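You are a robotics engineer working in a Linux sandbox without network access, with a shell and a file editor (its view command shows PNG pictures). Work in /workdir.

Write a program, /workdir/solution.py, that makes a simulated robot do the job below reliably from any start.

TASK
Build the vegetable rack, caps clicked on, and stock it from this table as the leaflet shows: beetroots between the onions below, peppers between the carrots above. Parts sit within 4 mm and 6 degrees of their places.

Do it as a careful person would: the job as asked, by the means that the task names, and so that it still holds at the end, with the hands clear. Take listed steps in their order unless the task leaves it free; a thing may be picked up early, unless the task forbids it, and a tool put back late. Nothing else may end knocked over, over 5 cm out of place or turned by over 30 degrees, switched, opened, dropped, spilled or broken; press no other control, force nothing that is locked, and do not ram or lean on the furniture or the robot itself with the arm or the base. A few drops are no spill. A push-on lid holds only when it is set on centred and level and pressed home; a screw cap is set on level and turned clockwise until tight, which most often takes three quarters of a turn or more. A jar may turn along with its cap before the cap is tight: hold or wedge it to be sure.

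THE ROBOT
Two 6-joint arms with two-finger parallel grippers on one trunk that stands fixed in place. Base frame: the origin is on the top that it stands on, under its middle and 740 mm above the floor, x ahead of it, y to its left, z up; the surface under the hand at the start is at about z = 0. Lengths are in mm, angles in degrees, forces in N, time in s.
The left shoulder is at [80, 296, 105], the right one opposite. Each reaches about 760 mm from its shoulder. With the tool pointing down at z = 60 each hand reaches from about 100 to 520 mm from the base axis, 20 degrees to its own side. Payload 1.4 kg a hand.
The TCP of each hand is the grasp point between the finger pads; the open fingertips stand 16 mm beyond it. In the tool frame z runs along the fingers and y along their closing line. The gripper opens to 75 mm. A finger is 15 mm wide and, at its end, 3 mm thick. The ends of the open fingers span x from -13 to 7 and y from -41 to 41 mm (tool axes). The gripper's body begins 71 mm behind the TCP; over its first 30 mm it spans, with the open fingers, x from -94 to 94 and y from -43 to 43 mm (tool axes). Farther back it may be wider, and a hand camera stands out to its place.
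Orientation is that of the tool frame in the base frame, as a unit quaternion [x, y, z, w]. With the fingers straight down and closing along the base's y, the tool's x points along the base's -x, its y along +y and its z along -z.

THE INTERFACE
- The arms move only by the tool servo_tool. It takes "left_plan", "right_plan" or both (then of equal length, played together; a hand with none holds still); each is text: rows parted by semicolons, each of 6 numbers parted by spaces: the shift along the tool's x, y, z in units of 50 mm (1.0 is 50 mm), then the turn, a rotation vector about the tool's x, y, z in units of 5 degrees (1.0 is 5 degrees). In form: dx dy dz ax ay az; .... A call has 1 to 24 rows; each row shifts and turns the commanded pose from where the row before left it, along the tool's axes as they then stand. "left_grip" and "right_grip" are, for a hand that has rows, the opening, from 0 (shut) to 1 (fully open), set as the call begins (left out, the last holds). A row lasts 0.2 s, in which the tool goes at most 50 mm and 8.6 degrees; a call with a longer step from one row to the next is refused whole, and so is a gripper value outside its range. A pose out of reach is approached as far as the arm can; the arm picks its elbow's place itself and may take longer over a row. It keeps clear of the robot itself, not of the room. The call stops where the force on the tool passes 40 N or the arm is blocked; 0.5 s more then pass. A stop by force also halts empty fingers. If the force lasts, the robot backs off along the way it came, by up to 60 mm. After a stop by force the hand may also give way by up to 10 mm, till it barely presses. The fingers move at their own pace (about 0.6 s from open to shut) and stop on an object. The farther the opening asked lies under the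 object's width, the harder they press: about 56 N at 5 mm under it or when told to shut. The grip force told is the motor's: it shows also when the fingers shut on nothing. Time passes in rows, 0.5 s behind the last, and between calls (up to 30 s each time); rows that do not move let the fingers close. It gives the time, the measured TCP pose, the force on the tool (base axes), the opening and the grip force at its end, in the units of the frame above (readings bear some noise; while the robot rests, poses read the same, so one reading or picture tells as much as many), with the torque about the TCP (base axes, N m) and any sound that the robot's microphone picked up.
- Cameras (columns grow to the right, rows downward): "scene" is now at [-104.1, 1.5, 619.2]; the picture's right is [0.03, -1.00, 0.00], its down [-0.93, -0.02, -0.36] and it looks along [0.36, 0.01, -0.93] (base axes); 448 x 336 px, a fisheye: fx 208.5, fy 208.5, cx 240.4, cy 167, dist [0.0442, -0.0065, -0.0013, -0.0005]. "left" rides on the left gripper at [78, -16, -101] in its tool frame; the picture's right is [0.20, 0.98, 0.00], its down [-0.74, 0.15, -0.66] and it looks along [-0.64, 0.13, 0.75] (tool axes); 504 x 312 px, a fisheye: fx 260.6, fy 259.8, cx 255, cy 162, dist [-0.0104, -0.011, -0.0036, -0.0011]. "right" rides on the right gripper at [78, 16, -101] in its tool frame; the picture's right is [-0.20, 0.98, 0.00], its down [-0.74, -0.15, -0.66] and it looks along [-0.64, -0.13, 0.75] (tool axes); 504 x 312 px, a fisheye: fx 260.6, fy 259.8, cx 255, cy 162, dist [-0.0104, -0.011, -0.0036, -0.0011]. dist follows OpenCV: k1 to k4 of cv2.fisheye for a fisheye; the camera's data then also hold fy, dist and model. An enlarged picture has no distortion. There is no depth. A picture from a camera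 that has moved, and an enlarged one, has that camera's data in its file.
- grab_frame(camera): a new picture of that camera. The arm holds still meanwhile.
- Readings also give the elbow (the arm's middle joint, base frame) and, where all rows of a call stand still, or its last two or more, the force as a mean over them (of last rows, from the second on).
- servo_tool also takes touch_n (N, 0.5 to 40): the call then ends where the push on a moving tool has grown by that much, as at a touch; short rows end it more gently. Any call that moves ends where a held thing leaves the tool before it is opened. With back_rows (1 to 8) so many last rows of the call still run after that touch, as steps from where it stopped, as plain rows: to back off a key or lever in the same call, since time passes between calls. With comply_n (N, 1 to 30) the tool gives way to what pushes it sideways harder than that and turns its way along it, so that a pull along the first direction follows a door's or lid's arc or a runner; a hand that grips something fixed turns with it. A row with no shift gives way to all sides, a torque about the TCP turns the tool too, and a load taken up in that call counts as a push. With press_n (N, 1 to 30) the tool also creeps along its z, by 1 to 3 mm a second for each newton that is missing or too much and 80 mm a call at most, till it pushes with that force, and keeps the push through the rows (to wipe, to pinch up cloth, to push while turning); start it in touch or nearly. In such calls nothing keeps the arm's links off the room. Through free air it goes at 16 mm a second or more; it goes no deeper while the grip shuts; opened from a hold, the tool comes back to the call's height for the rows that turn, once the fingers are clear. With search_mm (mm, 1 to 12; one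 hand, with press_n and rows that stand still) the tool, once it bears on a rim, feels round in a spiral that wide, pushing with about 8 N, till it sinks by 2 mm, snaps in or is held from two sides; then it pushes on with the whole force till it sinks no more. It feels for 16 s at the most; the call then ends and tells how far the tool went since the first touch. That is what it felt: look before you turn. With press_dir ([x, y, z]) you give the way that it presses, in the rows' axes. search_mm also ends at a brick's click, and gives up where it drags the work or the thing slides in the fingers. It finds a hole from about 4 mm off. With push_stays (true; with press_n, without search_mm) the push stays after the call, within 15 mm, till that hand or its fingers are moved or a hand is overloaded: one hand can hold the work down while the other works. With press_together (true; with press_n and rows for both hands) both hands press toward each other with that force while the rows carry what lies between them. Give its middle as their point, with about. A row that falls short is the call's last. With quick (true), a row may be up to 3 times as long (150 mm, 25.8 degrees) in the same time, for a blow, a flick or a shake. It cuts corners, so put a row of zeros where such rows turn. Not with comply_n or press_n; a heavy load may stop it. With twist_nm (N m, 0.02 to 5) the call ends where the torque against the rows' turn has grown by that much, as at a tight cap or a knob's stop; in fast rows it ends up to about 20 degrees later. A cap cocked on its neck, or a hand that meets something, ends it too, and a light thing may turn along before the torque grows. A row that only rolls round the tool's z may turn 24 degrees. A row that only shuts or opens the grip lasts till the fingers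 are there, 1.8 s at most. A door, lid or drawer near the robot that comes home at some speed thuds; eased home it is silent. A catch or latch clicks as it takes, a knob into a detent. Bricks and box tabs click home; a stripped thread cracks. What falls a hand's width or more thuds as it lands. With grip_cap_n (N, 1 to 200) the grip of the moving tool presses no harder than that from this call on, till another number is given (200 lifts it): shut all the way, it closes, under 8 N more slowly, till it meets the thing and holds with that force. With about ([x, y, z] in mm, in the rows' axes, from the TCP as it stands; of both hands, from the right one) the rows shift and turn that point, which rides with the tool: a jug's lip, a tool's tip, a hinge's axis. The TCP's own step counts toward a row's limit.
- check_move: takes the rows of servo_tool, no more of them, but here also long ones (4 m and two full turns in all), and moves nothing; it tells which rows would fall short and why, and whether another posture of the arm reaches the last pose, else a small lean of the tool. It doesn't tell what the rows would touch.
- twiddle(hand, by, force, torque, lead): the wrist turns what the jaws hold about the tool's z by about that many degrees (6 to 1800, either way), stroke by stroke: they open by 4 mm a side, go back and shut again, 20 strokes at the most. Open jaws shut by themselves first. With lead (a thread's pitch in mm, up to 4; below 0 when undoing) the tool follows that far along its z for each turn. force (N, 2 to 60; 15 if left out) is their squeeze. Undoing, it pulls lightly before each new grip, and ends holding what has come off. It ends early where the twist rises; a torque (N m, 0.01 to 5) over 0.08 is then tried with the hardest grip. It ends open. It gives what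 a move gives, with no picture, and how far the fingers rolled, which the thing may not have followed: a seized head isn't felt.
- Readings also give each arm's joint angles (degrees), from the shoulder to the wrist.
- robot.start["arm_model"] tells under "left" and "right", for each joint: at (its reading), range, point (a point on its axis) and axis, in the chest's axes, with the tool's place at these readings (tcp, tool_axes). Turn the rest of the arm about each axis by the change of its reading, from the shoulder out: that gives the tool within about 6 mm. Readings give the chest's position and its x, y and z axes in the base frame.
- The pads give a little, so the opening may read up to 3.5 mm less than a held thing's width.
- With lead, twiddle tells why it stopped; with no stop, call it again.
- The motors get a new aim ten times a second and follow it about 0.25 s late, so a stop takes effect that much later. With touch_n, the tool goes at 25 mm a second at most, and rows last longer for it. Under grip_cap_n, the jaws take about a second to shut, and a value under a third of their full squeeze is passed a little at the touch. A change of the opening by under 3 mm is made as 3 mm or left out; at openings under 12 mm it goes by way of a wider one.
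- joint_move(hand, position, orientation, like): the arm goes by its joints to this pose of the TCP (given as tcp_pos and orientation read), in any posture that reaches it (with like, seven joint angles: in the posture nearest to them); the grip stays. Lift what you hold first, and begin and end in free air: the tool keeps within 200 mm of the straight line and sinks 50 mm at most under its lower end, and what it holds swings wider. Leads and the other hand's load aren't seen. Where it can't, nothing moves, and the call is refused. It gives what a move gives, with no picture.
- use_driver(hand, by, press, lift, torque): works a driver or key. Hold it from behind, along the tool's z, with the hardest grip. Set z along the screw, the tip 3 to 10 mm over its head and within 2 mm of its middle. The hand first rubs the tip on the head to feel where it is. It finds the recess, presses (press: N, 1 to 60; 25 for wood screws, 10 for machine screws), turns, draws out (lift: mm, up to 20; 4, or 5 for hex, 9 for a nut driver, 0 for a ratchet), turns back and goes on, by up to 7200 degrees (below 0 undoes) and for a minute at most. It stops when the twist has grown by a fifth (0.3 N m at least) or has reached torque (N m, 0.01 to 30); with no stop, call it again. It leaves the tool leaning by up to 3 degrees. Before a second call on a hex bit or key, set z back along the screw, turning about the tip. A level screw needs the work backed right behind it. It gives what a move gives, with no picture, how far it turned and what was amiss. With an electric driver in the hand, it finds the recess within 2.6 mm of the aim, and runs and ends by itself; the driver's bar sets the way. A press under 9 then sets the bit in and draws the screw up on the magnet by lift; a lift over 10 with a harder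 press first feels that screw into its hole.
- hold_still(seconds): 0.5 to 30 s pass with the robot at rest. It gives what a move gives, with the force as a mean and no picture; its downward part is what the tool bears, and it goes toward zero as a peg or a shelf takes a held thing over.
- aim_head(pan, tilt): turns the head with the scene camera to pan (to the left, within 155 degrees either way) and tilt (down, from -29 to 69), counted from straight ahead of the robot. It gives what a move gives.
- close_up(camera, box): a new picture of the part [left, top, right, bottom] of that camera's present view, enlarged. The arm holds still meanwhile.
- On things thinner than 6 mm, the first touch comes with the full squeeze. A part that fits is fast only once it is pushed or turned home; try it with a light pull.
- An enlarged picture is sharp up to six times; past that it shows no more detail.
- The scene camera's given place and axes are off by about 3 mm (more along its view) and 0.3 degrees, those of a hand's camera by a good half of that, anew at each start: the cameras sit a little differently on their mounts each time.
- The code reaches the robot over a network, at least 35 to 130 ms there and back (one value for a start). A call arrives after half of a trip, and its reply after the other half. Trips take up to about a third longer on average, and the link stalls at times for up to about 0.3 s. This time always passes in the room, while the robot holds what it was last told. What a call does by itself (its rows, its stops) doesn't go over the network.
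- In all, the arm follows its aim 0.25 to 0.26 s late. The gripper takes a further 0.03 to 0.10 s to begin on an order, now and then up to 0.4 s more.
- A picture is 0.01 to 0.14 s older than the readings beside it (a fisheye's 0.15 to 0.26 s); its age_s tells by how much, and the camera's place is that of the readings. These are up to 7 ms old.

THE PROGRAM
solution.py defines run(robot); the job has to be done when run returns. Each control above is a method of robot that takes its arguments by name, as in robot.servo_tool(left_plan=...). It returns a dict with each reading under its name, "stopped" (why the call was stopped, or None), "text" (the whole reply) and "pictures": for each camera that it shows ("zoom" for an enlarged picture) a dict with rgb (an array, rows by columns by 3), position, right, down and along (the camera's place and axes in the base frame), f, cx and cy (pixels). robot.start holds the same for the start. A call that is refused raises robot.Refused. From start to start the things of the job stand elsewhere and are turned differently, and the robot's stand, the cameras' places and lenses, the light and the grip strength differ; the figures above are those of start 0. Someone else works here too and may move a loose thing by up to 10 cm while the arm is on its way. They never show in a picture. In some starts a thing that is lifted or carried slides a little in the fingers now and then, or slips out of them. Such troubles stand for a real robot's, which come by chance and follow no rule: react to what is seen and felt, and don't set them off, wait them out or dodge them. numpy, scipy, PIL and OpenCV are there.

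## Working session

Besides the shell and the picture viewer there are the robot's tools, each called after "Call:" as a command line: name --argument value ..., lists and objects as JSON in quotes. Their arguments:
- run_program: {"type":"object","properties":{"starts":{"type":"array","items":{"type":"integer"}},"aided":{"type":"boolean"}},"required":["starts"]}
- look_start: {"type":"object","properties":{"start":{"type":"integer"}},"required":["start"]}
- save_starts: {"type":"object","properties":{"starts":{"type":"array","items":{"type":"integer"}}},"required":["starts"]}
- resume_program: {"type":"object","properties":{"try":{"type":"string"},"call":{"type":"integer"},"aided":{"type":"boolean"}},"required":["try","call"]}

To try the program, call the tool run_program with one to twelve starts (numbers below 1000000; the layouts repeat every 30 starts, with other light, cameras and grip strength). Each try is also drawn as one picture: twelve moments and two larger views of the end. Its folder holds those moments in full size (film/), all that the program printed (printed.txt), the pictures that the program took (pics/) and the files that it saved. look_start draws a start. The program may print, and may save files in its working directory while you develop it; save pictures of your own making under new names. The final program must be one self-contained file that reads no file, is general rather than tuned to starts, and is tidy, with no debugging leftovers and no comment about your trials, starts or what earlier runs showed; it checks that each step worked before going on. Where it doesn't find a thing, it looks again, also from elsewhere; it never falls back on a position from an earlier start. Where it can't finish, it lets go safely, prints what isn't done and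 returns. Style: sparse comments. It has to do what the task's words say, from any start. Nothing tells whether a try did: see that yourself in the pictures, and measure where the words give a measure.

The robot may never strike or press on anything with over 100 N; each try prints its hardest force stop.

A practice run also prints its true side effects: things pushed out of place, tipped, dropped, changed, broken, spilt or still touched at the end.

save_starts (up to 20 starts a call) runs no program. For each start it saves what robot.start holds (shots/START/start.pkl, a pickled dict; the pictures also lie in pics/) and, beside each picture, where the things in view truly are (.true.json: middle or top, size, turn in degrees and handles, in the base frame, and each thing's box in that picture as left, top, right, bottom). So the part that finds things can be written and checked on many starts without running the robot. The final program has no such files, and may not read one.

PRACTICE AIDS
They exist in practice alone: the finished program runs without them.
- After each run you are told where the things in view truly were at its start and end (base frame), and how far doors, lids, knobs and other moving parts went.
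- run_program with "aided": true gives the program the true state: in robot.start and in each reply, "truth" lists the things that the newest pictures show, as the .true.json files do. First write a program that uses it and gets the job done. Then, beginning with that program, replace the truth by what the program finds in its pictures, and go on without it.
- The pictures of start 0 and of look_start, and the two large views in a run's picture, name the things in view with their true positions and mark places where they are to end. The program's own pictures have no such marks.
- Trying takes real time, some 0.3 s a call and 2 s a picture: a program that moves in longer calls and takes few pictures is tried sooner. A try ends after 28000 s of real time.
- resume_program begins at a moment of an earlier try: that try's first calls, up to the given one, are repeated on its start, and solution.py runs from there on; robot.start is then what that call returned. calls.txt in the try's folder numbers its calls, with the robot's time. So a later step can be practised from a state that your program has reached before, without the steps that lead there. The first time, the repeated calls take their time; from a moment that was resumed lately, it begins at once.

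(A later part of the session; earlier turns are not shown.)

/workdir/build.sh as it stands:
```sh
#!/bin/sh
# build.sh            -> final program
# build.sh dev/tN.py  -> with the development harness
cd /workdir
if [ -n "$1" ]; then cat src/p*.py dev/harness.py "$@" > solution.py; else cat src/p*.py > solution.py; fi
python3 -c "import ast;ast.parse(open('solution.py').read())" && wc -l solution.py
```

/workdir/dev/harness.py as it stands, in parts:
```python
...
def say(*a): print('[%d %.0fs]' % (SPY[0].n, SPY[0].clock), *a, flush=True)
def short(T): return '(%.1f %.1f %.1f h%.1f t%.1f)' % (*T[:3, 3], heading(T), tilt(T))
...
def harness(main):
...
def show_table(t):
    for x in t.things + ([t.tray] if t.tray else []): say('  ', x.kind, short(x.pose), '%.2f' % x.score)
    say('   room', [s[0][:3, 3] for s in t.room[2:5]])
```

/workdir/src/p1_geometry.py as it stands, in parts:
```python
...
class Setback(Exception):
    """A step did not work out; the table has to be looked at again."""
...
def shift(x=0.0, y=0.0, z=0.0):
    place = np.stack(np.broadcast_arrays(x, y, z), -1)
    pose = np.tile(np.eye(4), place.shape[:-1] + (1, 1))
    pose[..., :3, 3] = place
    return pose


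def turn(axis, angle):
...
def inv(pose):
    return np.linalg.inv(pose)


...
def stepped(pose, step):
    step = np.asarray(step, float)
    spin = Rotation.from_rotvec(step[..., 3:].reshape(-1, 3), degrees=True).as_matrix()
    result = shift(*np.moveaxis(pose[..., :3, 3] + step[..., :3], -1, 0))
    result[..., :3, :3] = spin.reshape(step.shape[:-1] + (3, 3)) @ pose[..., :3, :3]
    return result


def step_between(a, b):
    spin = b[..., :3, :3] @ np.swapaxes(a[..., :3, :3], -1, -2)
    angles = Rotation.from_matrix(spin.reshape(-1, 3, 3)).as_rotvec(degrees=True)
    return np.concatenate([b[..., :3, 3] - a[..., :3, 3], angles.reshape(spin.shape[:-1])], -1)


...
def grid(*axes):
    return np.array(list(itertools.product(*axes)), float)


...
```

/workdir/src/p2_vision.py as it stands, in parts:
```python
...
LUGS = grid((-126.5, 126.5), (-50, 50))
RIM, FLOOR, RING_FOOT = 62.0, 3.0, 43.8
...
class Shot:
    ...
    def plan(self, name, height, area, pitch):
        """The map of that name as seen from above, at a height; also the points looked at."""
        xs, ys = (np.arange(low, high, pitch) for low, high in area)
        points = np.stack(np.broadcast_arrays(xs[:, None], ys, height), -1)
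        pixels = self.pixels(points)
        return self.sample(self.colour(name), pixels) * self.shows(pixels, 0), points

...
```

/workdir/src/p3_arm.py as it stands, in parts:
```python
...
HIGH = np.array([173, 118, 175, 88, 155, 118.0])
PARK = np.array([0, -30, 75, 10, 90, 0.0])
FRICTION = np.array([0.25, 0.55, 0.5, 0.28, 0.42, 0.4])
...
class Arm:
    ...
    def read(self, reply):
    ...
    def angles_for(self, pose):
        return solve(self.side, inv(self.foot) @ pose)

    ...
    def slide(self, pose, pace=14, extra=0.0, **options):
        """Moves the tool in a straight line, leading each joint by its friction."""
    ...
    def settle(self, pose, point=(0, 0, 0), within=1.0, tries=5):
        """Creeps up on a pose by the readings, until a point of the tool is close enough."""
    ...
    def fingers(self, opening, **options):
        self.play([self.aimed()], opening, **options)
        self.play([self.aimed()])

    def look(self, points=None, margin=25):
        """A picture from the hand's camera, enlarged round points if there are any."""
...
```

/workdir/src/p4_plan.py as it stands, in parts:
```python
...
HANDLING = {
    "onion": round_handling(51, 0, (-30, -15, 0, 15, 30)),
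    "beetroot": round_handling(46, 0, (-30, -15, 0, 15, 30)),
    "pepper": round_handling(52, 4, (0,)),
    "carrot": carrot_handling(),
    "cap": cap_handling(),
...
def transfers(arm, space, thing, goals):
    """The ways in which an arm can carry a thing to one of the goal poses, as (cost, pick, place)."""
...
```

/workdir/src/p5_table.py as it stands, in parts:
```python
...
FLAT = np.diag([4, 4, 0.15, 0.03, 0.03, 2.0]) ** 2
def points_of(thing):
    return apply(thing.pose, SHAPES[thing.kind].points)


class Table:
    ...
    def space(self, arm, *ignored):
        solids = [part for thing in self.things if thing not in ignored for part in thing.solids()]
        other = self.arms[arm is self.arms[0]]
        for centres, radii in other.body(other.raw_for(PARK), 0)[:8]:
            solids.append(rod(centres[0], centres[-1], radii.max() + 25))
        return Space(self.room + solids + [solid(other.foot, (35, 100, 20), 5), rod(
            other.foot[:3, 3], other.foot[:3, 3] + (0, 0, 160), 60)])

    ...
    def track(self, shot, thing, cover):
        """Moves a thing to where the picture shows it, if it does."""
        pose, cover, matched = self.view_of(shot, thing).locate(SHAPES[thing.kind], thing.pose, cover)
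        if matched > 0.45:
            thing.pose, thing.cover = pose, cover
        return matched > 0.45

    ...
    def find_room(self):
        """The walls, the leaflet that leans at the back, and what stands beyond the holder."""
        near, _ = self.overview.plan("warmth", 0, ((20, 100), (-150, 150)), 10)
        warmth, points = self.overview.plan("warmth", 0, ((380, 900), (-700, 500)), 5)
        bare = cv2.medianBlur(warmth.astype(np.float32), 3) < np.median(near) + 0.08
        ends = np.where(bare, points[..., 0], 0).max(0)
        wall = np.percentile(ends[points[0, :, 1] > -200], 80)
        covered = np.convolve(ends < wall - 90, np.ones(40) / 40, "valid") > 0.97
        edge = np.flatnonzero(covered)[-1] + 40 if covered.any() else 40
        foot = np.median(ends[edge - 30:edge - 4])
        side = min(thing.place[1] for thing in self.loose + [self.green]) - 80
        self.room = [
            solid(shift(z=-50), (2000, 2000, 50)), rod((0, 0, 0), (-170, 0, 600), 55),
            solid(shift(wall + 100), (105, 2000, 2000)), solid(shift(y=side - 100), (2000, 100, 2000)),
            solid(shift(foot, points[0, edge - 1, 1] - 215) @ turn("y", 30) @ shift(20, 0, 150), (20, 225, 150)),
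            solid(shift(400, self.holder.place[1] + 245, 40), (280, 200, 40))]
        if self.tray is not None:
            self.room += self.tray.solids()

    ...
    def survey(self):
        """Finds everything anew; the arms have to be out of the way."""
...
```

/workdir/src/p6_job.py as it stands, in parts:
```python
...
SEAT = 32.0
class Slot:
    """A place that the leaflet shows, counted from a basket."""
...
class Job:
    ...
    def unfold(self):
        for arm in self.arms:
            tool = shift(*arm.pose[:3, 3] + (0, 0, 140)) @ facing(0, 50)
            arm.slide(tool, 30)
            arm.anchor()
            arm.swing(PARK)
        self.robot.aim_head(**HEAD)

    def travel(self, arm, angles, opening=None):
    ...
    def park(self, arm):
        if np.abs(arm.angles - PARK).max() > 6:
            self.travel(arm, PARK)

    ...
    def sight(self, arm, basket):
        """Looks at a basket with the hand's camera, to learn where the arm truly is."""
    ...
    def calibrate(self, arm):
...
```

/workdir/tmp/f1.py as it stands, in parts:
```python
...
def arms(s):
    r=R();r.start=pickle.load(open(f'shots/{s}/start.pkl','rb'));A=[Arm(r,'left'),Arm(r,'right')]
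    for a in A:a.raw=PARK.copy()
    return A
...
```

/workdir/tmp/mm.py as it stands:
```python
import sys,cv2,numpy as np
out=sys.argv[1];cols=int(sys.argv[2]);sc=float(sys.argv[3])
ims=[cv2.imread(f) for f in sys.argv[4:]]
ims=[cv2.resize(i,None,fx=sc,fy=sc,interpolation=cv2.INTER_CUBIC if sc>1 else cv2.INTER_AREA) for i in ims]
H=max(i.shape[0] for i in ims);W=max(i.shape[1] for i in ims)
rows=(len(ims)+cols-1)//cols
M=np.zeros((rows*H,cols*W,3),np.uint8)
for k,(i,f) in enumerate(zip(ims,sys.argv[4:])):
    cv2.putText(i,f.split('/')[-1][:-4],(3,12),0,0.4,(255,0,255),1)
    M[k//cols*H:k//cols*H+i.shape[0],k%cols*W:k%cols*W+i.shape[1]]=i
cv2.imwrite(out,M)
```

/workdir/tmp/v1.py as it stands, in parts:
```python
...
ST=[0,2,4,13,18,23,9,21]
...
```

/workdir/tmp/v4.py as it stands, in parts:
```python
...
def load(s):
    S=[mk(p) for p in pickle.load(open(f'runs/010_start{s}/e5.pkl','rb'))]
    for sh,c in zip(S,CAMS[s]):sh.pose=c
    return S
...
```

Call:
run_program --starts '[0,2]'

```text
start 0: the program ran to its end; ended at 114 s after 67 calls; force stops 0; side effects: none; picture: runs/011_start0/film.png
truly, at the start (base frame, mm): green basket middle [290.0, -85.0, 31.0], turned -92.0 degrees; yellow basket middle [326.0, 189.0, 31.0], turned 2.0 degrees; rack post middle [225.0, 350.0, 101.0], turned -91.0 degrees; rack post middle [285.0, 348.0, 101.0], turned -91.0 degrees; rack post middle [345.0, 347.0, 101.0], turned -91.0 degrees; rack post middle [405.0, 345.0, 101.0], turned -91.0 degrees; red onion middle [243.0, -306.0, 29.0], turned -94.0 degrees; red onion middle [340.0, -387.0, 29.0], turned 66.0 degrees; red onion middle [328.0, -470.0, 29.0], turned 106.0 degrees; red onion middle [429.0, -401.0, 29.0], turned -174.0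 degrees; beetroot middle [237.0, -384.0, 27.0], turned -55.0 degrees; beetroot middle [444.0, -317.0, 27.0], turned 145.0 degrees; green pepper middle [228.0, -470.0, 42.0], turned -15.0 degrees; green pepper middle [344.0, -310.0, 42.0], turned 25.0 degrees; carrot middle [419.0, -58.0, 14.0], turned -90.0 degrees; carrot middle [479.0, -50.0, 14.0], turned 87.0 degrees
truly, at the end (base frame, mm): green basket middle [290.0, -85.0, 31.0], turned -92.0 degrees; yellow basket middle [326.0, 189.0, 31.0], turned 2.0 degrees; rack post middle [225.0, 350.0, 101.0], turned -91.0 degrees; rack post middle [285.0, 348.0, 101.0], turned -91.0 degrees; rack post middle [345.0, 347.0, 101.0], turned -91.0 degrees; rack post middle [405.0, 345.0, 101.0], turned -91.0 degrees; red onion middle [243.0, -306.0, 29.0], turned -94.0 degrees; red onion middle [340.0, -387.0, 29.0], turned 66.0 degrees; red onion middle [328.0, -470.0, 29.0], turned 106.0 degrees; red onion middle [429.0, -401.0, 29.0], turned -174.0 degrees; beetroot middle [237.0, -384.0, 27.0], turned -55.0 degrees; beetroot middle [444.0, -317.0, 27.0], turned 145.0 degrees; green pepper middle [228.0, -470.0, 42.0], turned -15.0 degrees; green pepper middle [344.0, -310.0, 42.0], turned 25.0 degrees; carrot middle [419.0, -58.0, 14.0], turned -90.0 degrees; carrot middle [479.0, -50.0, 14.0], turned 87.0 degrees
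2s]    fit yellow cam504 m0.93 (324.0 189.5 -1.6 h-178.9 t0.8) moved [-0.1 -0.   0.  -0.   0.1 -0. ] sd [0.2 0.2 0.3 0.3 0.2 0.1]
[49 82s]    learn right 2 miss [ 1.1 -0.1 -1.1 -0.1 -0.8  0.2] tcp moved [ 2.4 -0.1  0. ] left [-0.8 -0.2 -0.2  0.1 -0.1  0.2]
[52 86s]    fit green cam448 m0.94 (291.1 -84.8 0.0 h87.3 t0.0) moved [-0.   0.1 -0.   0.  -0.  -0. ] sd [0.4 0.4 0.1 0.  0.  0.1]
[53 86s]    fit green cam504 m0.95 (294.0 -85.0 4.2 h87.2 t0.3) moved [ 2.8 -0.2  4.2  0.1 -0.3 -0.1] sd [0.4 0.2 0.2 0.1 0.1 0.2]
[53 86s]    fit green cam504 m0.94 (294.0 -85.0 4.3 h87.2 t0.4) moved [ 0.1  0.   0.  -0.1 -0.1 -0.1] sd [0.5 0.3 0.2 0.2 0.2 0.3]
[53 86s]    learn right 3 miss [-1.9 -0.4 -2.4 -0.   0.4  0.1] tcp moved [-0.   1.  -2.8] left [-0.3 -0.5  0.   0.1  0.1  0.1]
[56 94s]    fit yellow cam448 m0.91 (328.1 190.0 -0.1 h-178.6 t0.0) moved [ 0.2  0.2 -0.  -0.  -0.   0.1] sd [0.4 0.4 0.1 0.  0.  0.1]
[57 94s]    fit yellow cam504 m0.86 (331.5 187.2 -0.9 h-179.0 t0.3) moved [ 3.3 -2.8 -0.7 -0.3  0.  -0.4] sd [0.2 0.2 0.3 0.2 0.2 0.1]
[57 94s]    fit yellow cam504 m0.88 (331.3 187.2 -0.8 h-179.1 t0.4) moved [-0.1 -0.1  0.  -0.1 -0.1 -0.1] sd [0.2 0.2 0.3 0.2 0.3 0.2]
[57 94s]    learn right 4 miss [-1.4  1.3 -0.3  0.4  0.1  0.5] tcp moved [-1.   0.5 -0.1] left [-0.2  0.7 -0.1  0.2  0.1  0.4]
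[60 99s]    fit green cam448 m0.84 (291.1 -84.8 0.0 h87.3 t0.0) moved [-0. -0.  0.  0. -0.  0.] sd [0.4 0.4 0.1 0.  0.  0.1]
[61 99s]    fit green cam504 m0.89 (291.4 -84.7 0.5 h87.3 t0.0) moved [ 0.2  0.2  0.5 -0.  -0.  -0. ] sd [0.1 0.3 0.2 0.1 0.1 0.1]
[61 99s]    fit green cam504 m0.87 (291.3 -84.7 0.6 h87.3 t0.0) moved [-0. -0.  0. -0.  0. -0.] sd [0.2 0.3 0.2 0.1 0.2 0.1]
[61 99s]    learn right 5 miss [-0.  -0.3 -0.9  0.1  0.   0. ] tcp moved [-0.  -0.  -0.6] left [ 0.  -0.  -0.3  0.  -0.   0. ]
[64 105s]    fit yellow cam448 m0.94 (328.0 189.9 -0.1 h-178.7 t0.0) moved [-0.2 -0.1 -0.   0.  -0.  -0.1] sd [0.4 0.4 0.1 0.  0.  0.1]
[65 105s]    fit yellow cam504 m0.75 (327.8 189.8 -0.4 h-178.7 t0.1) moved [-0.2 -0.1 -0.3 -0.1  0.   0. ] sd [0.2 0.3 0.3 0.1 0.1 0.1]
[65 105s]    fit yellow cam504 m0.77 (327.5 189.3 -0.0 h-178.8 t0.4) moved [-0.2 -0.5  0.4 -0.3  0.  -0.2] sd [0.2 0.4 0.4 0.2 0.2 0.2]
[65 105s]    learn right 6 miss [ 0.7 -1.  -1.5  0.4 -0.1  0.1] tcp moved [-0.1 -0.1  0.1] left [ 0.8 -0.9 -1.3  0.3 -0.   0.1]
[67 114s] right [-0.3 -0.9  0.4 -1.   0.2 -2.1 -0.3  3.   1.1 -0.3 -0.1 -0.   0.8 -0.2 -1.2 -0.  -0.1 -0.   0.   0.1  0.3]
[67 114s] END real 148s

start 2: the program ran to its end; ended at 21 s after 18 calls; force stops 0; side effects: none; picture: runs/011_start2/film.png
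truly, at the start (base frame, mm): green basket middle [251.0, -343.0, 31.0], turned -87.0 degrees; yellow basket middle [319.0, -85.0, 31.0], turned 177.0 degrees; rack post middle [244.0, 76.0, 101.0], turned -94.0 degrees; rack post middle [304.0, 72.0, 101.0], turned -94.0 degrees; rack post middle [364.0, 68.0, 101.0], turned -94.0 degrees; rack post middle [424.0, 64.0, 101.0], turned -94.0 degrees; red onion middle [142.0, -610.0, 29.0], turned -81.0 degrees; red onion middle [255.0, -666.0, 29.0], turned 79.0 degrees; red onion middle [262.0, -750.0, 29.0], turned 119.0 degrees; red onion middle [345.0, -660.0, 29.0], turned -161.0 degrees; beetroot middle [153.0, -687.0, 27.0], turned -42.0 degrees; beetroot middle [340.0, -575.0, 27.0], turned 158.0 degrees; green pepper middle [164.0, -772.0, 42.0], turned -2.0 degrees; green pepper middle [241.0, -590.0, 42.0], turned 38.0 degrees; carrot middle [410.0, -352.0, 14.0], turned -98.0 degrees; carrot middle [487.0, -347.0, 14.0], turned 83.0 degrees
truly, at the end (base frame, mm): green basket middle [251.0, -343.0, 31.0], turned -87.0 degrees; yellow basket middle [319.0, -85.0, 31.0], turned 177.0 degrees; rack post middle [244.0, 76.0, 101.0], turned -94.0 degrees; rack post middle [304.0, 72.0, 101.0], turned -94.0 degrees; rack post middle [364.0, 68.0, 101.0], turned -94.0 degrees; rack post middle [424.0, 64.0, 101.0], turned -94.0 degrees; red onion middle [142.0, -610.0, 29.0], turned -81.0 degrees; red onion middle [255.0, -666.0, 29.0], turned 79.0 degrees; red onion middle [262.0, -750.0, 29.0], turned 119.0 degrees; red onion middle [345.0, -660.0, 29.0], turned -161.0 degrees; beetroot middle [153.0, -687.0, 27.0], turned -42.0 degrees; beetroot middle [340.0, -575.0, 27.0], turned 158.0 degrees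; green pepper middle [164.0, -772.0, 42.0], turned -2.0 degrees; green pepper middle [241.0, -590.0, 42.0], turned 38.0 degrees; carrot middle [410.0, -352.0, 14.0], turned -98.0 degrees; carrot middle [487.0, -347.0, 14.0], turned 83.0 degrees
[9 19s]    fit green cam448 m0.81 (255.4 -345.4 -9.5 h93.1 t0.2) moved [ 6.7 -6.  -9.5 -0.1  0.2 -0.4] sd [0.6 0.6 0.8 0.2 0.3 0.1]
[10 19s]    fit yellow cam448 m0.89 (324.4 -86.5 -10.8 h176.8 t0.2) moved [  7.3  -2.6 -10.8   0.2  -0.1   0.7] sd [0.6 0.4 0.7 0.2 0.2 0.1]
[11 19s]    fit green cam448 m0.86 (256.6 -345.5 0.0 h93.1 t0.0) moved [-0.1 -0.1  0.  -0.   0.  -0. ] sd [0.4 0.4 0.1 0.  0.  0.1]
[12 19s]    fit yellow cam448 m0.86 (325.2 -86.5 -0.0 h176.8 t0.0) moved [-0.6 -0.1 -0.   0.  -0.  -0. ] sd [0.4 0.4 0.1 0.  0.  0. ]
[13 19s]    fit holder cam448 m0.74 (340.5 69.0 0.0 h176.2 t0.0) moved [ 1.  -1.8  0.  -0.  -0.   0.1] sd [0.4 0.4 0.1 0.  0.  0.1]
[18 19s]    green (256.6 -345.5 0.0 h93.1 t0.0) 1.00
[18 19s]    yellow (325.2 -86.5 -0.0 h176.8 t0.0) 1.00
[18 19s]    holder (340.5 69.0 0.0 h176.2 t0.0) 1.00
[18 19s]    carrot (490.0 -357.6 14.0 h-99.1 t86.0) 0.94
[18 19s]    onion (264.8 -751.6 29.0 h0.0 t0.0) 0.91
[18 19s]    carrot (417.7 -345.4 14.0 h84.3 t86.0) 0.90
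[18 19s]    onion (348.6 -659.9 29.0 h0.0 t0.0) 0.88
[18 19s]    cap (479.8 -551.7 0.0 h0.0 t0.0) 0.87
[18 19s]    onion (145.2 -610.0 29.0 h0.0 t0.0) 0.85
[18 19s]    beetroot (157.2 -689.8 27.0 h0.0 t0.0) 0.84
[18 19s]    beetroot (344.6 -576.2 27.0 h0.0 t0.0) 0.84
[18 19s]    pepper (242.9 -590.1 42.0 h0.0 t0.0) 0.82
[18 19s]    onion (256.9 -669.8 29.0 h0.0 t0.0) 0.80
[18 19s]    cap (529.9 -246.7 0.0 h0.0 t0.0) 0.80
[18 19s]    cap (439.6 -220.7 0.0 h0.0 t0.0) 0.79
[18 19s]    cap (393.5 -469.4 0.0 h0.0 t0.0) 0.74
[18 19s]    post (250.7 75.0 6.0 h176.2 t0.0) 0.81
[18 19s]    post (310.6 71.0 6.0 h176.2 t0.0) 0.78
[18 19s]    post (370.5 67.0 6.0 h176.2 t0.0) 0.74
[18 19s]    post (430.4 63.0 6.0 h176.2 t0.0) 0.66
[18 19s]    tray (263.5 -680.4 0.0 h8.1 t0.0) 1.00
[18 19s]    room [array([790.,   0.,   0.]), array([   0. , -931.6,    0. ]), array([  92.3, -170. ,  119.9])]
Traceback (most recent call last):
  File "solution.py", line 1385, in run
    try: main(spy)
         ~~~~^^^^^
  File "solution.py", line 1400, in main
    j.calibrate(a); j.park(a); say(a.name,a.errors)
    ~~~~~~~~~~~^^^
  File "solution.py", line 1334, in calibrate
    raise Setback(f"the {arm.name} hand can't get its bearings")
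<run_path>.Setback: the left hand can't get its bearings

[18 19s] END real 33s
```

```bash
cd /workdir; ls runs/011_start2 runs/011_start2/pics; cat runs/011_start2/pics/010_scene.json; grep -E "room|cap|tray|learn" runs/011_start0/printed.txt; python3 tmp/mm.py tmp/a.png 3 1 runs/011_start2/pics/*_scene.png runs/011_start2/pics/01[6-9]_zoom.png runs/011_start2/pics/02*_zoom.png
```

```text
runs/011_start2:
cal.pkl
calls.txt
f009_green.jpg
f010_yellow.jpg
f011_green.jpg
f012_yellow.jpg
f013_holder.jpg
film
film.png
log.pkl
pics
printed.txt
solution.py

runs/011_start2/pics:
000_left.json
000_left.png
000_right.json
000_right.png
000_scene.json
000_scene.png
010_scene.json
010_scene.png
011_zoom.json
011_zoom.png
012_zoom.json
012_zoom.png
013_zoom.json
013_zoom.png
014_zoom.json
014_zoom.png
015_zoom.json
015_zoom.png
016_zoom.json
016_zoom.png
017_zoom.json
017_zoom.png
018_zoom.json
018_zoom.png
019_zoom.json
019_zoom.png
020_zoom.json
020_zoom.png
{"position": [-88.8, -7.6, 632.8], "right": [-0.1063, -0.9943, 0.0], "down": [-0.8235, 0.0881, -0.5604], "along": [0.5573, -0.0596, -0.8282], "f": 208.5, "cx": 240.4, "cy": 167.0, "fy": 208.5, "dist": [0.0442, -0.0065, -0.0013, -0.0005], "model": "fisheye", "age_s": 0.238}[17 19s]    cap (542.0 -22.0 0.0 h0.0 t0.0) 0.77
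[17 19s]    cap (429.6 76.3 0.0 h0.0 t0.0) 0.77
[17 19s]    cap (457.7 -192.6 0.0 h0.0 t0.0) 0.73
[17 19s]    cap (411.6 -174.5 0.0 h0.0 t0.0) 0.59
[17 19s]    tray (340.3 -397.2 0.0 h174.3 t0.0) 1.00
[17 19s]    room [array([820.,   0.,   0.]), array([   0. , -648.5,    0. ]), array([ 607.3, -235. ,  119.9])]
[21 30s]    learn left 1 miss [ 2.7  8.8  4.6  0.8 -0.9 -1.6] tcp moved [2.6 8.3 4.6] left [ 0.1 -0.   0.1  0.   0.  -0. ]
[24 34s]    learn left 2 miss [ 5.1 -3.3  2.4 -0.8  0.7 -0.3] tcp moved [ 5.6 -2.9  1.5] left [ 0.2  0.1  0.5 -0.3  0.1 -0.1]
[28 42s]    learn left 3 miss [0.2 1.8 0.9 0.4 0.4 0.2] tcp moved [ 0.3  1.3 -0.1] left [0.5 0.6 0.5 0.1 0.2 0.1]
[32 50s]    learn left 4 miss [-2.  -0.3 -1.5  0.1  0.6  0.1] tcp moved [-1.  -0.  -2.8] left [-0.6 -0.4 -0.4  0.1  0.2  0. ]
[36 53s]    learn left 5 miss [-0.  -4.5 -1.5  0.4  0.1  0.8] tcp moved [ 0.2 -0.4 -1.1] left [ 0.1 -3.6 -0.9  0.3  0.   0.7]
[40 58s]    learn left 6 miss [-2.7 -1.6 -2.3  0.2  0.  -0.3] tcp moved [-0.3 -0.8 -2. ] left [-1.5 -0.6 -1.1  0.1 -0.1 -0.2]
[46 76s]    learn right 1 miss [ 4.9  0.5  4.   0.5 -1.6  1.6] tcp moved [4.7 1.7 5.1] left [ 0.1 -0.   0.   0.   0.   0. ]
[49 82s]    learn right 2 miss [ 1.1 -0.1 -1.1 -0.1 -0.8  0.2] tcp moved [ 2.4 -0.1  0. ] left [-0.8 -0.2 -0.2  0.1 -0.1  0.2]
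[53 86s]    learn right 3 miss [-1.9 -0.4 -2.4 -0.   0.4  0.1] tcp moved [-0.   1.  -2.8] left [-0.3 -0.5  0.   0.1  0.1  0.1]
[57 94s]    learn right 4 miss [-1.4  1.3 -0.3  0.4  0.1  0.5] tcp moved [-1.   0.5 -0.1] left [-0.2  0.7 -0.1  0.2  0.1  0.4]
[61 99s]    learn right 5 miss [-0.  -0.3 -0.9  0.1  0.   0. ] tcp moved [-0.  -0.  -0.6] left [ 0.  -0.  -0.3  0.  -0.   0. ]
[65 105s]    learn right 6 miss [ 0.7 -1.  -1.5  0.4 -0.1  0.1] tcp moved [-0.1 -0.1  0.1] left [ 0.8 -0.9 -1.3  0.3 -0.   0.1]
```

View /workdir/tmp/a.png

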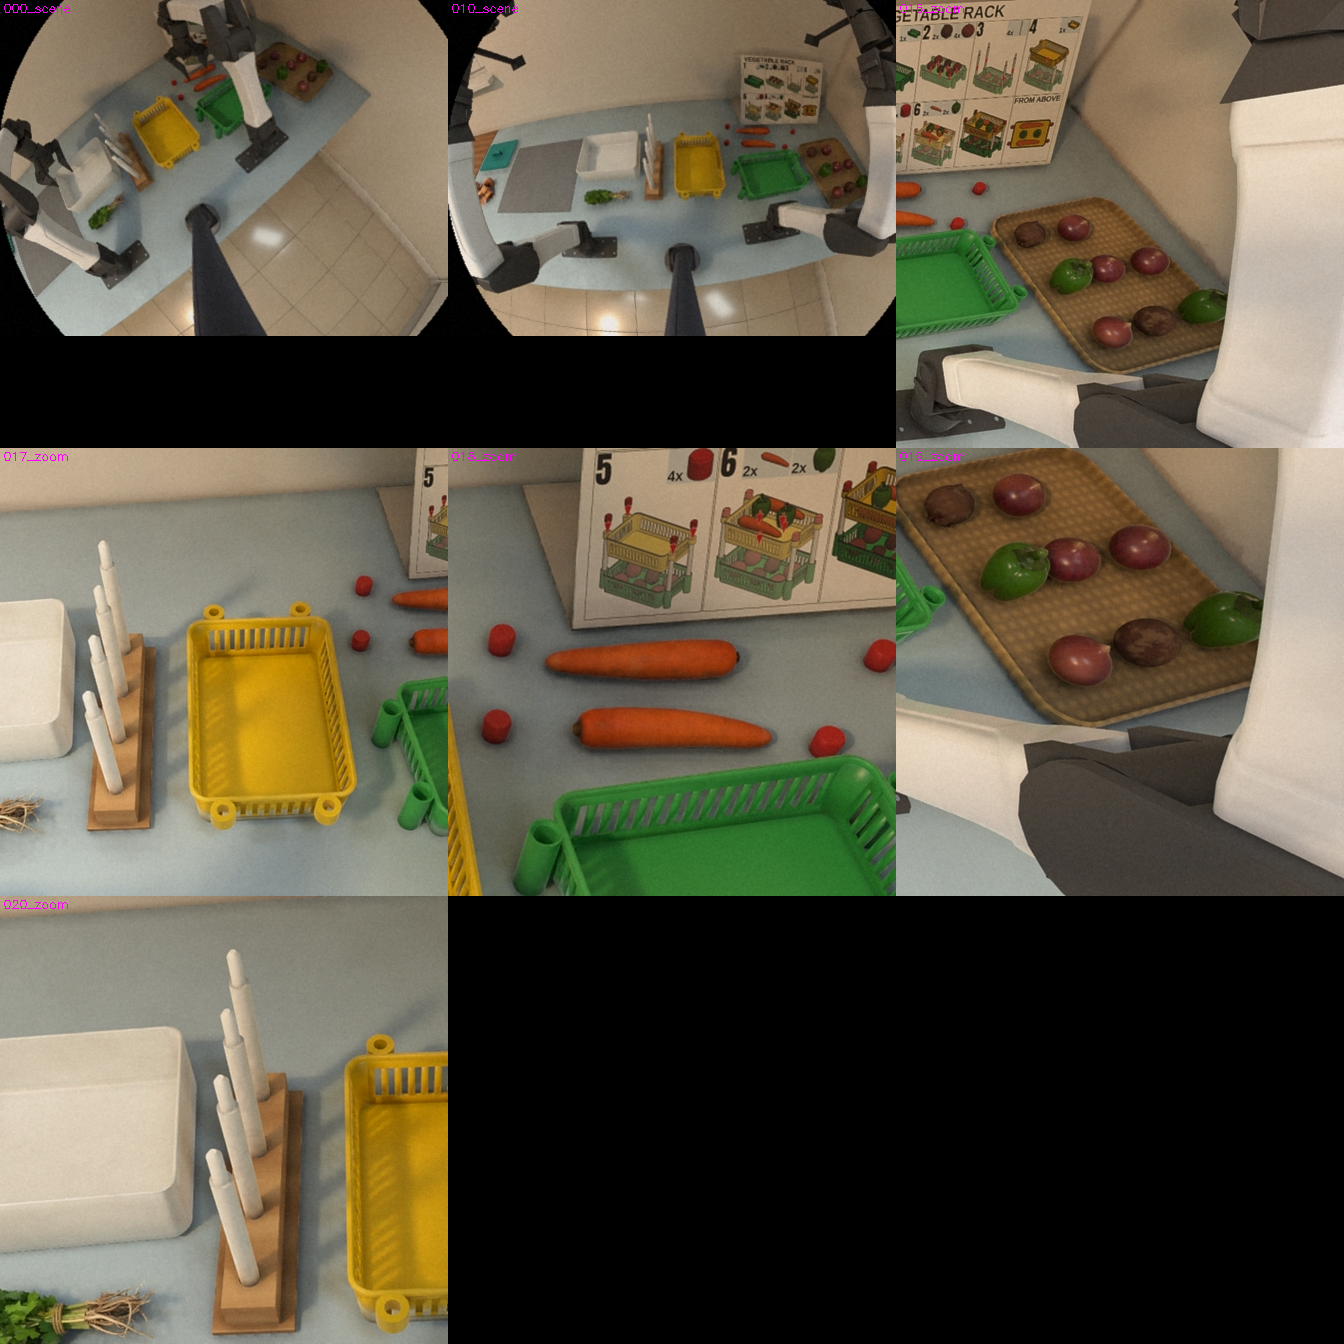

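```bash
cd /workdir; cat > tmp/r1.py <<'E'
exec(open('tmp/v4.py').read().split("if __name__=='__main__':\n  def")[0])
ims=[]
for s in ST:
    sh=load(s)[0]
    w,P=sh.plan('warmth',0,((380,900),(-800,500)),5);l,_=sh.plan('light',0,((380,900),(-800,500)),5)
    far=w[(P[:,0,0]>600)&(P[:,0,0]<680)][:,P[0,:,1]>-100]
    tab=np.percentile(far,30);wall=np.median(w[P[:,0,0]>800]);print(s,tab,wall)
    im=np.clip((w-tab)*500+60,0,255).astype(np.uint8);im=cv2.applyColorMap(im,cv2.COLORMAP_TURBO)
    bare=w<tab+.45*(wall-tab)
    ims.append(cv2.resize(np.hstack([im[::-1,::-1],np.dstack([bare[::-1,::-1].astype(np.uint8)*255]*3)]),None,fx=1.7,fy=1.7))
cv2.imwrite('tmp/a.png',np.vstack(ims))
E
python3 tmp/r1.py
```

```text
0 -0.013716032 0.107106134
2 0.04423718 0.15817407
4 0.018798942 0.13485953
13 0.035130717 0.15423217
18 -0.025187813 0.099359855
23 0.043864444 0.1404098
9 0.06449343 0.16423738
21 -0.01986807 0.10259536
```

View /workdir/tmp/a.png

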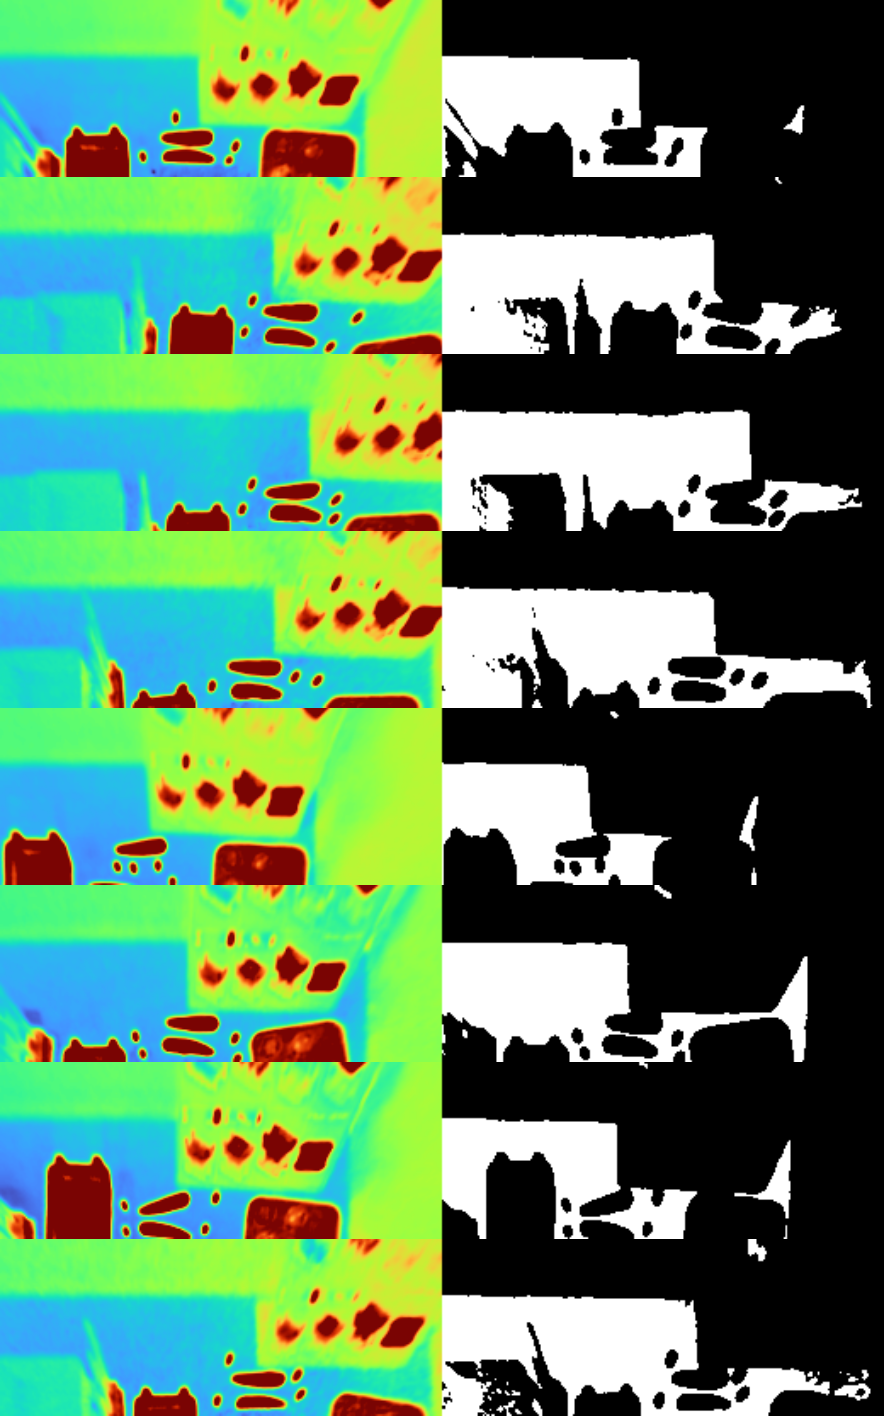

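```bash
cd /workdir; python3 - <<'E'
s=open('src/p5_table.py').read()
a=s.index('        near, _ = self.overview.plan("warmth"');b=s.index('        side = min(')
s=s[:a]+'''        warmth, points = self.overview.plan("warmth", 0, ((400, 900), (-750, 500)), 5)
        x, y = points[..., 0], points[..., 1]
        limit = 0.4 * np.percentile(warmth[(abs(x - 640) < 40) & (y > -100)], 30) + 0.6 * np.median(warmth[x > 800])
        ends = np.where((cv2.medianBlur(warmth.astype(np.float32), 3) < limit) & (x < 780), x, 0).max(0)
        wall = np.percentile(ends[y[0] > -100], 75)
        covered = np.convolve(ends < wall - 90, np.ones(30) / 30, "valid") > 0.95
        edge = np.flatnonzero(covered)[-1] + 29 if covered.any() else 29
        foot = np.percentile(ends[max(edge - 60, 0):edge - 2], 70)
'''+s[b:]
s=s.replace("points[0, edge - 1, 1] - 215","y[0, edge] - 215")
open('src/p5_table.py','w').write(s)
s=open('src/p3_arm.py').read()
s=s.replace("PARK = np.array([0, -30, 75, 10, 90, 0.0])","PARK = np.array([0, -45, 60, 45, 90, 0.0])")
open('src/p3_arm.py','w').write(s)
E
cat >> src/p6_job.py <<'E'

    # Choosing

    def goals(self, slot):
        if slot.kind == "yellow":
            return slot.pose @ turn("z", np.array([0, 180]))
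        return slot.pose[None]

    def choose(self, slots, things):
        """The best transfer of one of the things to one of the slots."""
        options = []
        for slot, thing, arm in itertools.product(slots, things, self.arms):
            extra = 0 if arm.views else 0.7
            options += [(cost + extra, arm, thing, slot, pick, place) for cost, pick, place
                        in transfers(arm, self.table.space(arm, thing), thing, self.goals(slot))]
        if not options:
            raise Setback(f"no way to move a {things[0].kind}")
        return min(options, key=lambda option: option[0])[1:]

    # Taking

    def recheck(self, arm, thing):
        """Finds a thing again with the hand that is about to take it."""
        points = points_of(thing)
        shot = arm.look(None if thing.kind in ("yellow", "carrot") else points, 45)
        if thing.kind == "yellow":
            cover = FLAT
        elif thing.kind == "carrot":
            cover = np.diag([5, 5, 0.5, 0.3, 0.3, 4]) ** 2
        else:
            cover = np.diag([5, 5, 0.3, 0.3, 0.3, 0.01]) ** 2
        if not self.table.track(shot, thing, cover):
            raise Setback(f"the {thing.kind} is not where it was")

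    def take(self, arm, thing, pick):
        handling = HANDLING[thing.kind]
        grip, seen = inv(pick.tool) @ pick.pose, thing.pose
        self.travel(arm, arm.angles_for(pick.hover), handling.wide)
        self.recheck(arm, thing)
        pose = thing.pose @ inv(seen) @ pick.pose
        tool = pose @ inv(grip)
        arm.slide(stepped(tool, 0.35 * step_between(pick.tool, pick.hover)))
        arm.slide(tool, 8)
        arm.settle(tool, within=1.5)
        arm.fingers(0, grip_cap_n=handling.squeeze)
        if abs(arm.opening - handling.width) > 0.2 * handling.width + 3:
            raise Setback(f"the fingers missed the {thing.kind}")
        arm.held, arm.grip = thing, inv(arm.pose) @ pose
        arm.grip[1, 3] = grip[1, 3]
        arm.slide(shift(z=handling.lift) @ arm.pose, 12)

    def let_go(self, arm, place):
        thing, handling = arm.held, HANDLING[arm.held.kind]
        thing.pose = arm.pose @ arm.grip
        arm.fingers(arm.opening + handling.loose - handling.width + 1.5)
        arm.held = None
        arm.slide(stepped(arm.pose, step_between(place.tool, place.hover)), 12)

    def carry(self, arm, slot, place):
        """Brings the held thing over its place and returns the pose that it is to have there."""
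        local = inv(slot.pose) @ place.pose
        above = shift(z=HANDLING[slot.kind].drop) @ place.pose @ inv(arm.grip)
        self.travel(arm, arm.angles_for(above))
        seen = self.table.track(self.table.look(points_of(slot.basket)), slot.basket, FLAT)
        if not self.sight(arm, slot.basket) and not seen:
            raise Setback("the basket is not where it was")
        return slot.pose @ local

    def set_down(self, arm, goal):
        tool = goal @ inv(arm.grip)
        arm.slide(shift(z=10) @ tool, 10)
        arm.settle(shift(z=10) @ tool)
        arm.slide(shift(z=-1) @ tool, 4)

    def transfer(self, slots):
        things = [thing for thing in self.table.loose if thing.kind == slots[0].kind]
        arm, thing, slot, pick, place = self.choose(slots, things)
        self.park(self.arms[arm is self.arms[0]])
        self.calibrate(arm)
        self.take(arm, thing, pick)
        goal = self.carry(arm, slot, place)
        self.set_down(arm, goal)
        self.let_go(arm, place)
        self.table.loose.remove(thing)
        self.table.placed.append(thing)
        slot.thing = thing
        self.recheck(arm, thing)

    def lay_out(self):
        green, yellow = self.table.green, self.table.yellow
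        self.slots = [Slot("onion", green, shift(x, y, FLOOR + 25)) for x, y in grid((-73, 73), (-34, 34))]
        self.slots += [Slot("beetroot", green, shift(0, y, FLOOR + 23)) for y in (-34, 34)]
        self.slots += [Slot("post", green, shift(x, y, SEAT)) for x, y in LUGS]
E
cat >> dev/harness.py <<'E'
def wrap(cls, name, after=None):
    f = getattr(cls, name)
    def g(self, *a, **k):
        r = f(self, *a, **k)
        after(self, r, *a, **k)
        return r
    setattr(cls, name, g)
def pitch(T): return np.degrees(np.arcsin(-T[2, 2]))
wrap(Arm, 'slide', lambda s, r, pose, *a, **k: say('   slide err', step_between(pose, s.pose), 'F', s.force, 'open', s.opening))
wrap(Arm, 'settle', lambda s, r, pose, *a, **k: say('   settle err', step_between(pose, s.pose), 'F', s.force))
wrap(Arm, 'fingers', lambda s, r, o, **k: say('   fingers', round(o, 1), '->', s.opening, s.reply[s.name + '_grasp_force']))
wrap(Job, 'choose', lambda s, r, *a: say('CHOOSE', r[0].name, r[1].kind, short(r[1].pose), '->', short(r[2].pose), 'cost %.1f %.1f pitch %.0f' % (r[3].cost, r[4].cost, pitch(r[3].tool)), r[0].angles_for(r[3].tool), r[0].angles_for(r[4].tool)))
_route = route
def route(*a):
    t = time.time(); r = _route(*a); say('   route', a[0].name, None if r is None else len(r), '%.1fs' % (time.time() - t)); return r
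E
cat > dev/t2.py <<'E'
def main(robot):
    j=Job(robot); j.unfold(); j.table.survey(); show_table(j.table); j.lay_out()
    for s in j.slots[:6]:
        j.transfer([s]); say('PLACED',s.kind,(inv(s.pose)@s.thing.pose)[:3,3])
    for a in j.arms: j.park(a)
    j.table.look(points_of(j.table.green))
run=harness(main)
E
./build.sh dev/t2.py
```

```text
1511 solution.py
```

Call:
run_program --starts '[0]'

```text
start 0: the program ran to its end; ended at 19 s after 17 calls; force stops 0; side effects: none; picture: runs/012_start0/film.png
truly, at the start (base frame, mm): green basket middle [290.0, -85.0, 31.0], turned -92.0 degrees; yellow basket middle [326.0, 189.0, 31.0], turned 2.0 degrees; rack post middle [225.0, 350.0, 101.0], turned -91.0 degrees; rack post middle [285.0, 348.0, 101.0], turned -91.0 degrees; rack post middle [345.0, 347.0, 101.0], turned -91.0 degrees; rack post middle [405.0, 345.0, 101.0], turned -91.0 degrees; red onion middle [243.0, -306.0, 29.0], turned -94.0 degrees; red onion middle [340.0, -387.0, 29.0], turned 66.0 degrees; red onion middle [328.0, -470.0, 29.0], turned 106.0 degrees; red onion middle [429.0, -401.0, 29.0], turned -174.0 degrees; beetroot middle [237.0, -384.0, 27.0], turned -55.0 degrees; beetroot middle [444.0, -317.0, 27.0], turned 145.0 degrees; green pepper middle [228.0, -470.0, 42.0], turned -15.0 degrees; green pepper middle [344.0, -310.0, 42.0], turned 25.0 degrees; carrot middle [419.0, -58.0, 14.0], turned -90.0 degrees; carrot middle [479.0, -50.0, 14.0], turned 87.0 degrees
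truly, at the end (base frame, mm): green basket middle [290.0, -85.0, 31.0], turned -92.0 degrees; yellow basket middle [326.0, 189.0, 31.0], turned 2.0 degrees; rack post middle [225.0, 350.0, 101.0], turned -91.0 degrees; rack post middle [285.0, 348.0, 101.0], turned -91.0 degrees; rack post middle [345.0, 347.0, 101.0], turned -91.0 degrees; rack post middle [405.0, 345.0, 101.0], turned -91.0 degrees; red onion middle [243.0, -306.0, 29.0], turned -94.0 degrees; red onion middle [340.0, -387.0, 29.0], turned 66.0 degrees; red onion middle [328.0, -470.0, 29.0], turned 106.0 degrees; red onion middle [429.0, -401.0, 29.0], turned -174.0 degrees; beetroot middle [237.0, -384.0, 27.0], turned -55.0 degrees; beetroot middle [444.0, -317.0, 27.0], turned 145.0 degrees; green pepper middle [228.0, -470.0, 42.0], turned -15.0 degrees; green pepper middle [344.0, -310.0, 42.0], turned 25.0 degrees; carrot middle [419.0, -58.0, 14.0], turned -90.0 degrees; carrot middle [479.0, -50.0, 14.0], turned 87.0 degrees
fit green cam448 m0.84 (291.4 -85.1 0.0 h87.3 t0.0) moved [ 0.4  0.1  0.   0.  -0.  -0.1] sd [0.4 0.4 0.1 0.  0.  0.1]
[12 17s]    fit yellow cam448 m0.95 (328.2 189.7 -0.0 h-178.6 t0.0) moved [-0.7 -0.5 -0.  -0.  -0.   0.2] sd [0.4 0.4 0.1 0.  0.  0.1]
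[13 17s]    fit holder cam448 m0.86 (318.8 349.0 -0.0 h178.4 t0.0) moved [ 0.8 -0.  -0.   0.  -0.  -0.1] sd [0.4 0.4 0.1 0.  0.  0.1]
[17 17s]    green (291.4 -85.1 0.0 h87.3 t0.0) 1.00
[17 17s]    yellow (328.2 189.7 -0.0 h-178.6 t0.0) 1.00
[17 17s]    holder (318.8 349.0 -0.0 h178.4 t0.0) 1.00
[17 17s]    onion (240.9 -305.0 29.0 h0.0 t0.0) 0.95
[17 17s]    onion (324.6 -468.5 29.0 h0.0 t0.0) 0.95
[17 17s]    onion (426.3 -400.7 29.0 h0.0 t0.0) 0.94
[17 17s]    onion (336.6 -386.8 29.0 h0.0 t0.0) 0.94
[17 17s]    carrot (478.4 -61.4 14.0 h-93.1 t86.0) 0.93
[17 17s]    beetroot (234.9 -380.8 27.0 h0.0 t0.0) 0.93
[17 17s]    beetroot (442.3 -317.0 27.0 h0.0 t0.0) 0.92
[17 17s]    pepper (340.6 -307.0 42.0 h0.0 t0.0) 0.88
[17 17s]    carrot (419.5 -65.9 14.0 h-102.9 t86.0) 0.80
[17 17s]    pepper (224.9 -464.5 42.0 h0.0 t0.0) 0.80
[17 17s]    cap (542.0 -22.0 0.0 h0.0 t0.0) 0.78
[17 17s]    cap (429.6 76.3 0.0 h0.0 t0.0) 0.77
[17 17s]    cap (459.7 -194.6 0.0 h0.0 t0.0) 0.73
[17 17s]    cap (411.6 -174.5 0.0 h0.0 t0.0) 0.60
[17 17s]    post (408.8 346.4 6.0 h178.4 t0.0) 0.76
[17 17s]    post (288.9 349.8 6.0 h178.4 t0.0) 0.75
[17 17s]    post (228.9 351.5 6.0 h178.4 t0.0) 0.75
[17 17s]    post (348.8 348.1 6.0 h178.4 t0.0) 0.73
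[17 17s]    tray (340.8 -396.5 0.0 h174.3 t0.0) 1.00
[17 17s]    room [array([840.,   0.,   0.]), array([   0. , -648.5,    0. ]), array([ 617.3, -300. ,  119.9])]
[17 17s] CHOOSE right onion (426.3 -400.7 29.0 h0.0 t0.0) -> (321.9 -159.6 28.0 h87.3 t0.0) cost 0.0 0.8 pitch 90 [-10.4  31.9  84.2  63.9  90.  -50.4] [ 36.5   8.4 116.7  54.9  90.  -90.8]
[17 17s]    route left None 0.9s
Traceback (most recent call last):
  File "solution.py", line 1478, in run
    try: main(spy)
         ~~~~^^^^^
  File "solution.py", line 1508, in main
    j.transfer([s]); say('PLACED',s.kind,(inv(s.pose)@s.thing.pose)[:3,3])
    ~~~~~~~~~~^^^^^
  File "solution.py", line 1412, in transfer
    self.park(self.arms[arm is self.arms[0]])
    ~~~~~~~~~^^^^^^^^^^^^^^^^^^^^^^^^^^^^^^^^
  File "solution.py", line 1284, in park
    self.travel(arm, PARK)
    ~~~~~~~~~~~^^^^^^^^^^^
  File "solution.py", line 1278, in travel
    raise Setback("no free way")
<run_path>.Setback: no free way

[17 17s] END real 30s
```

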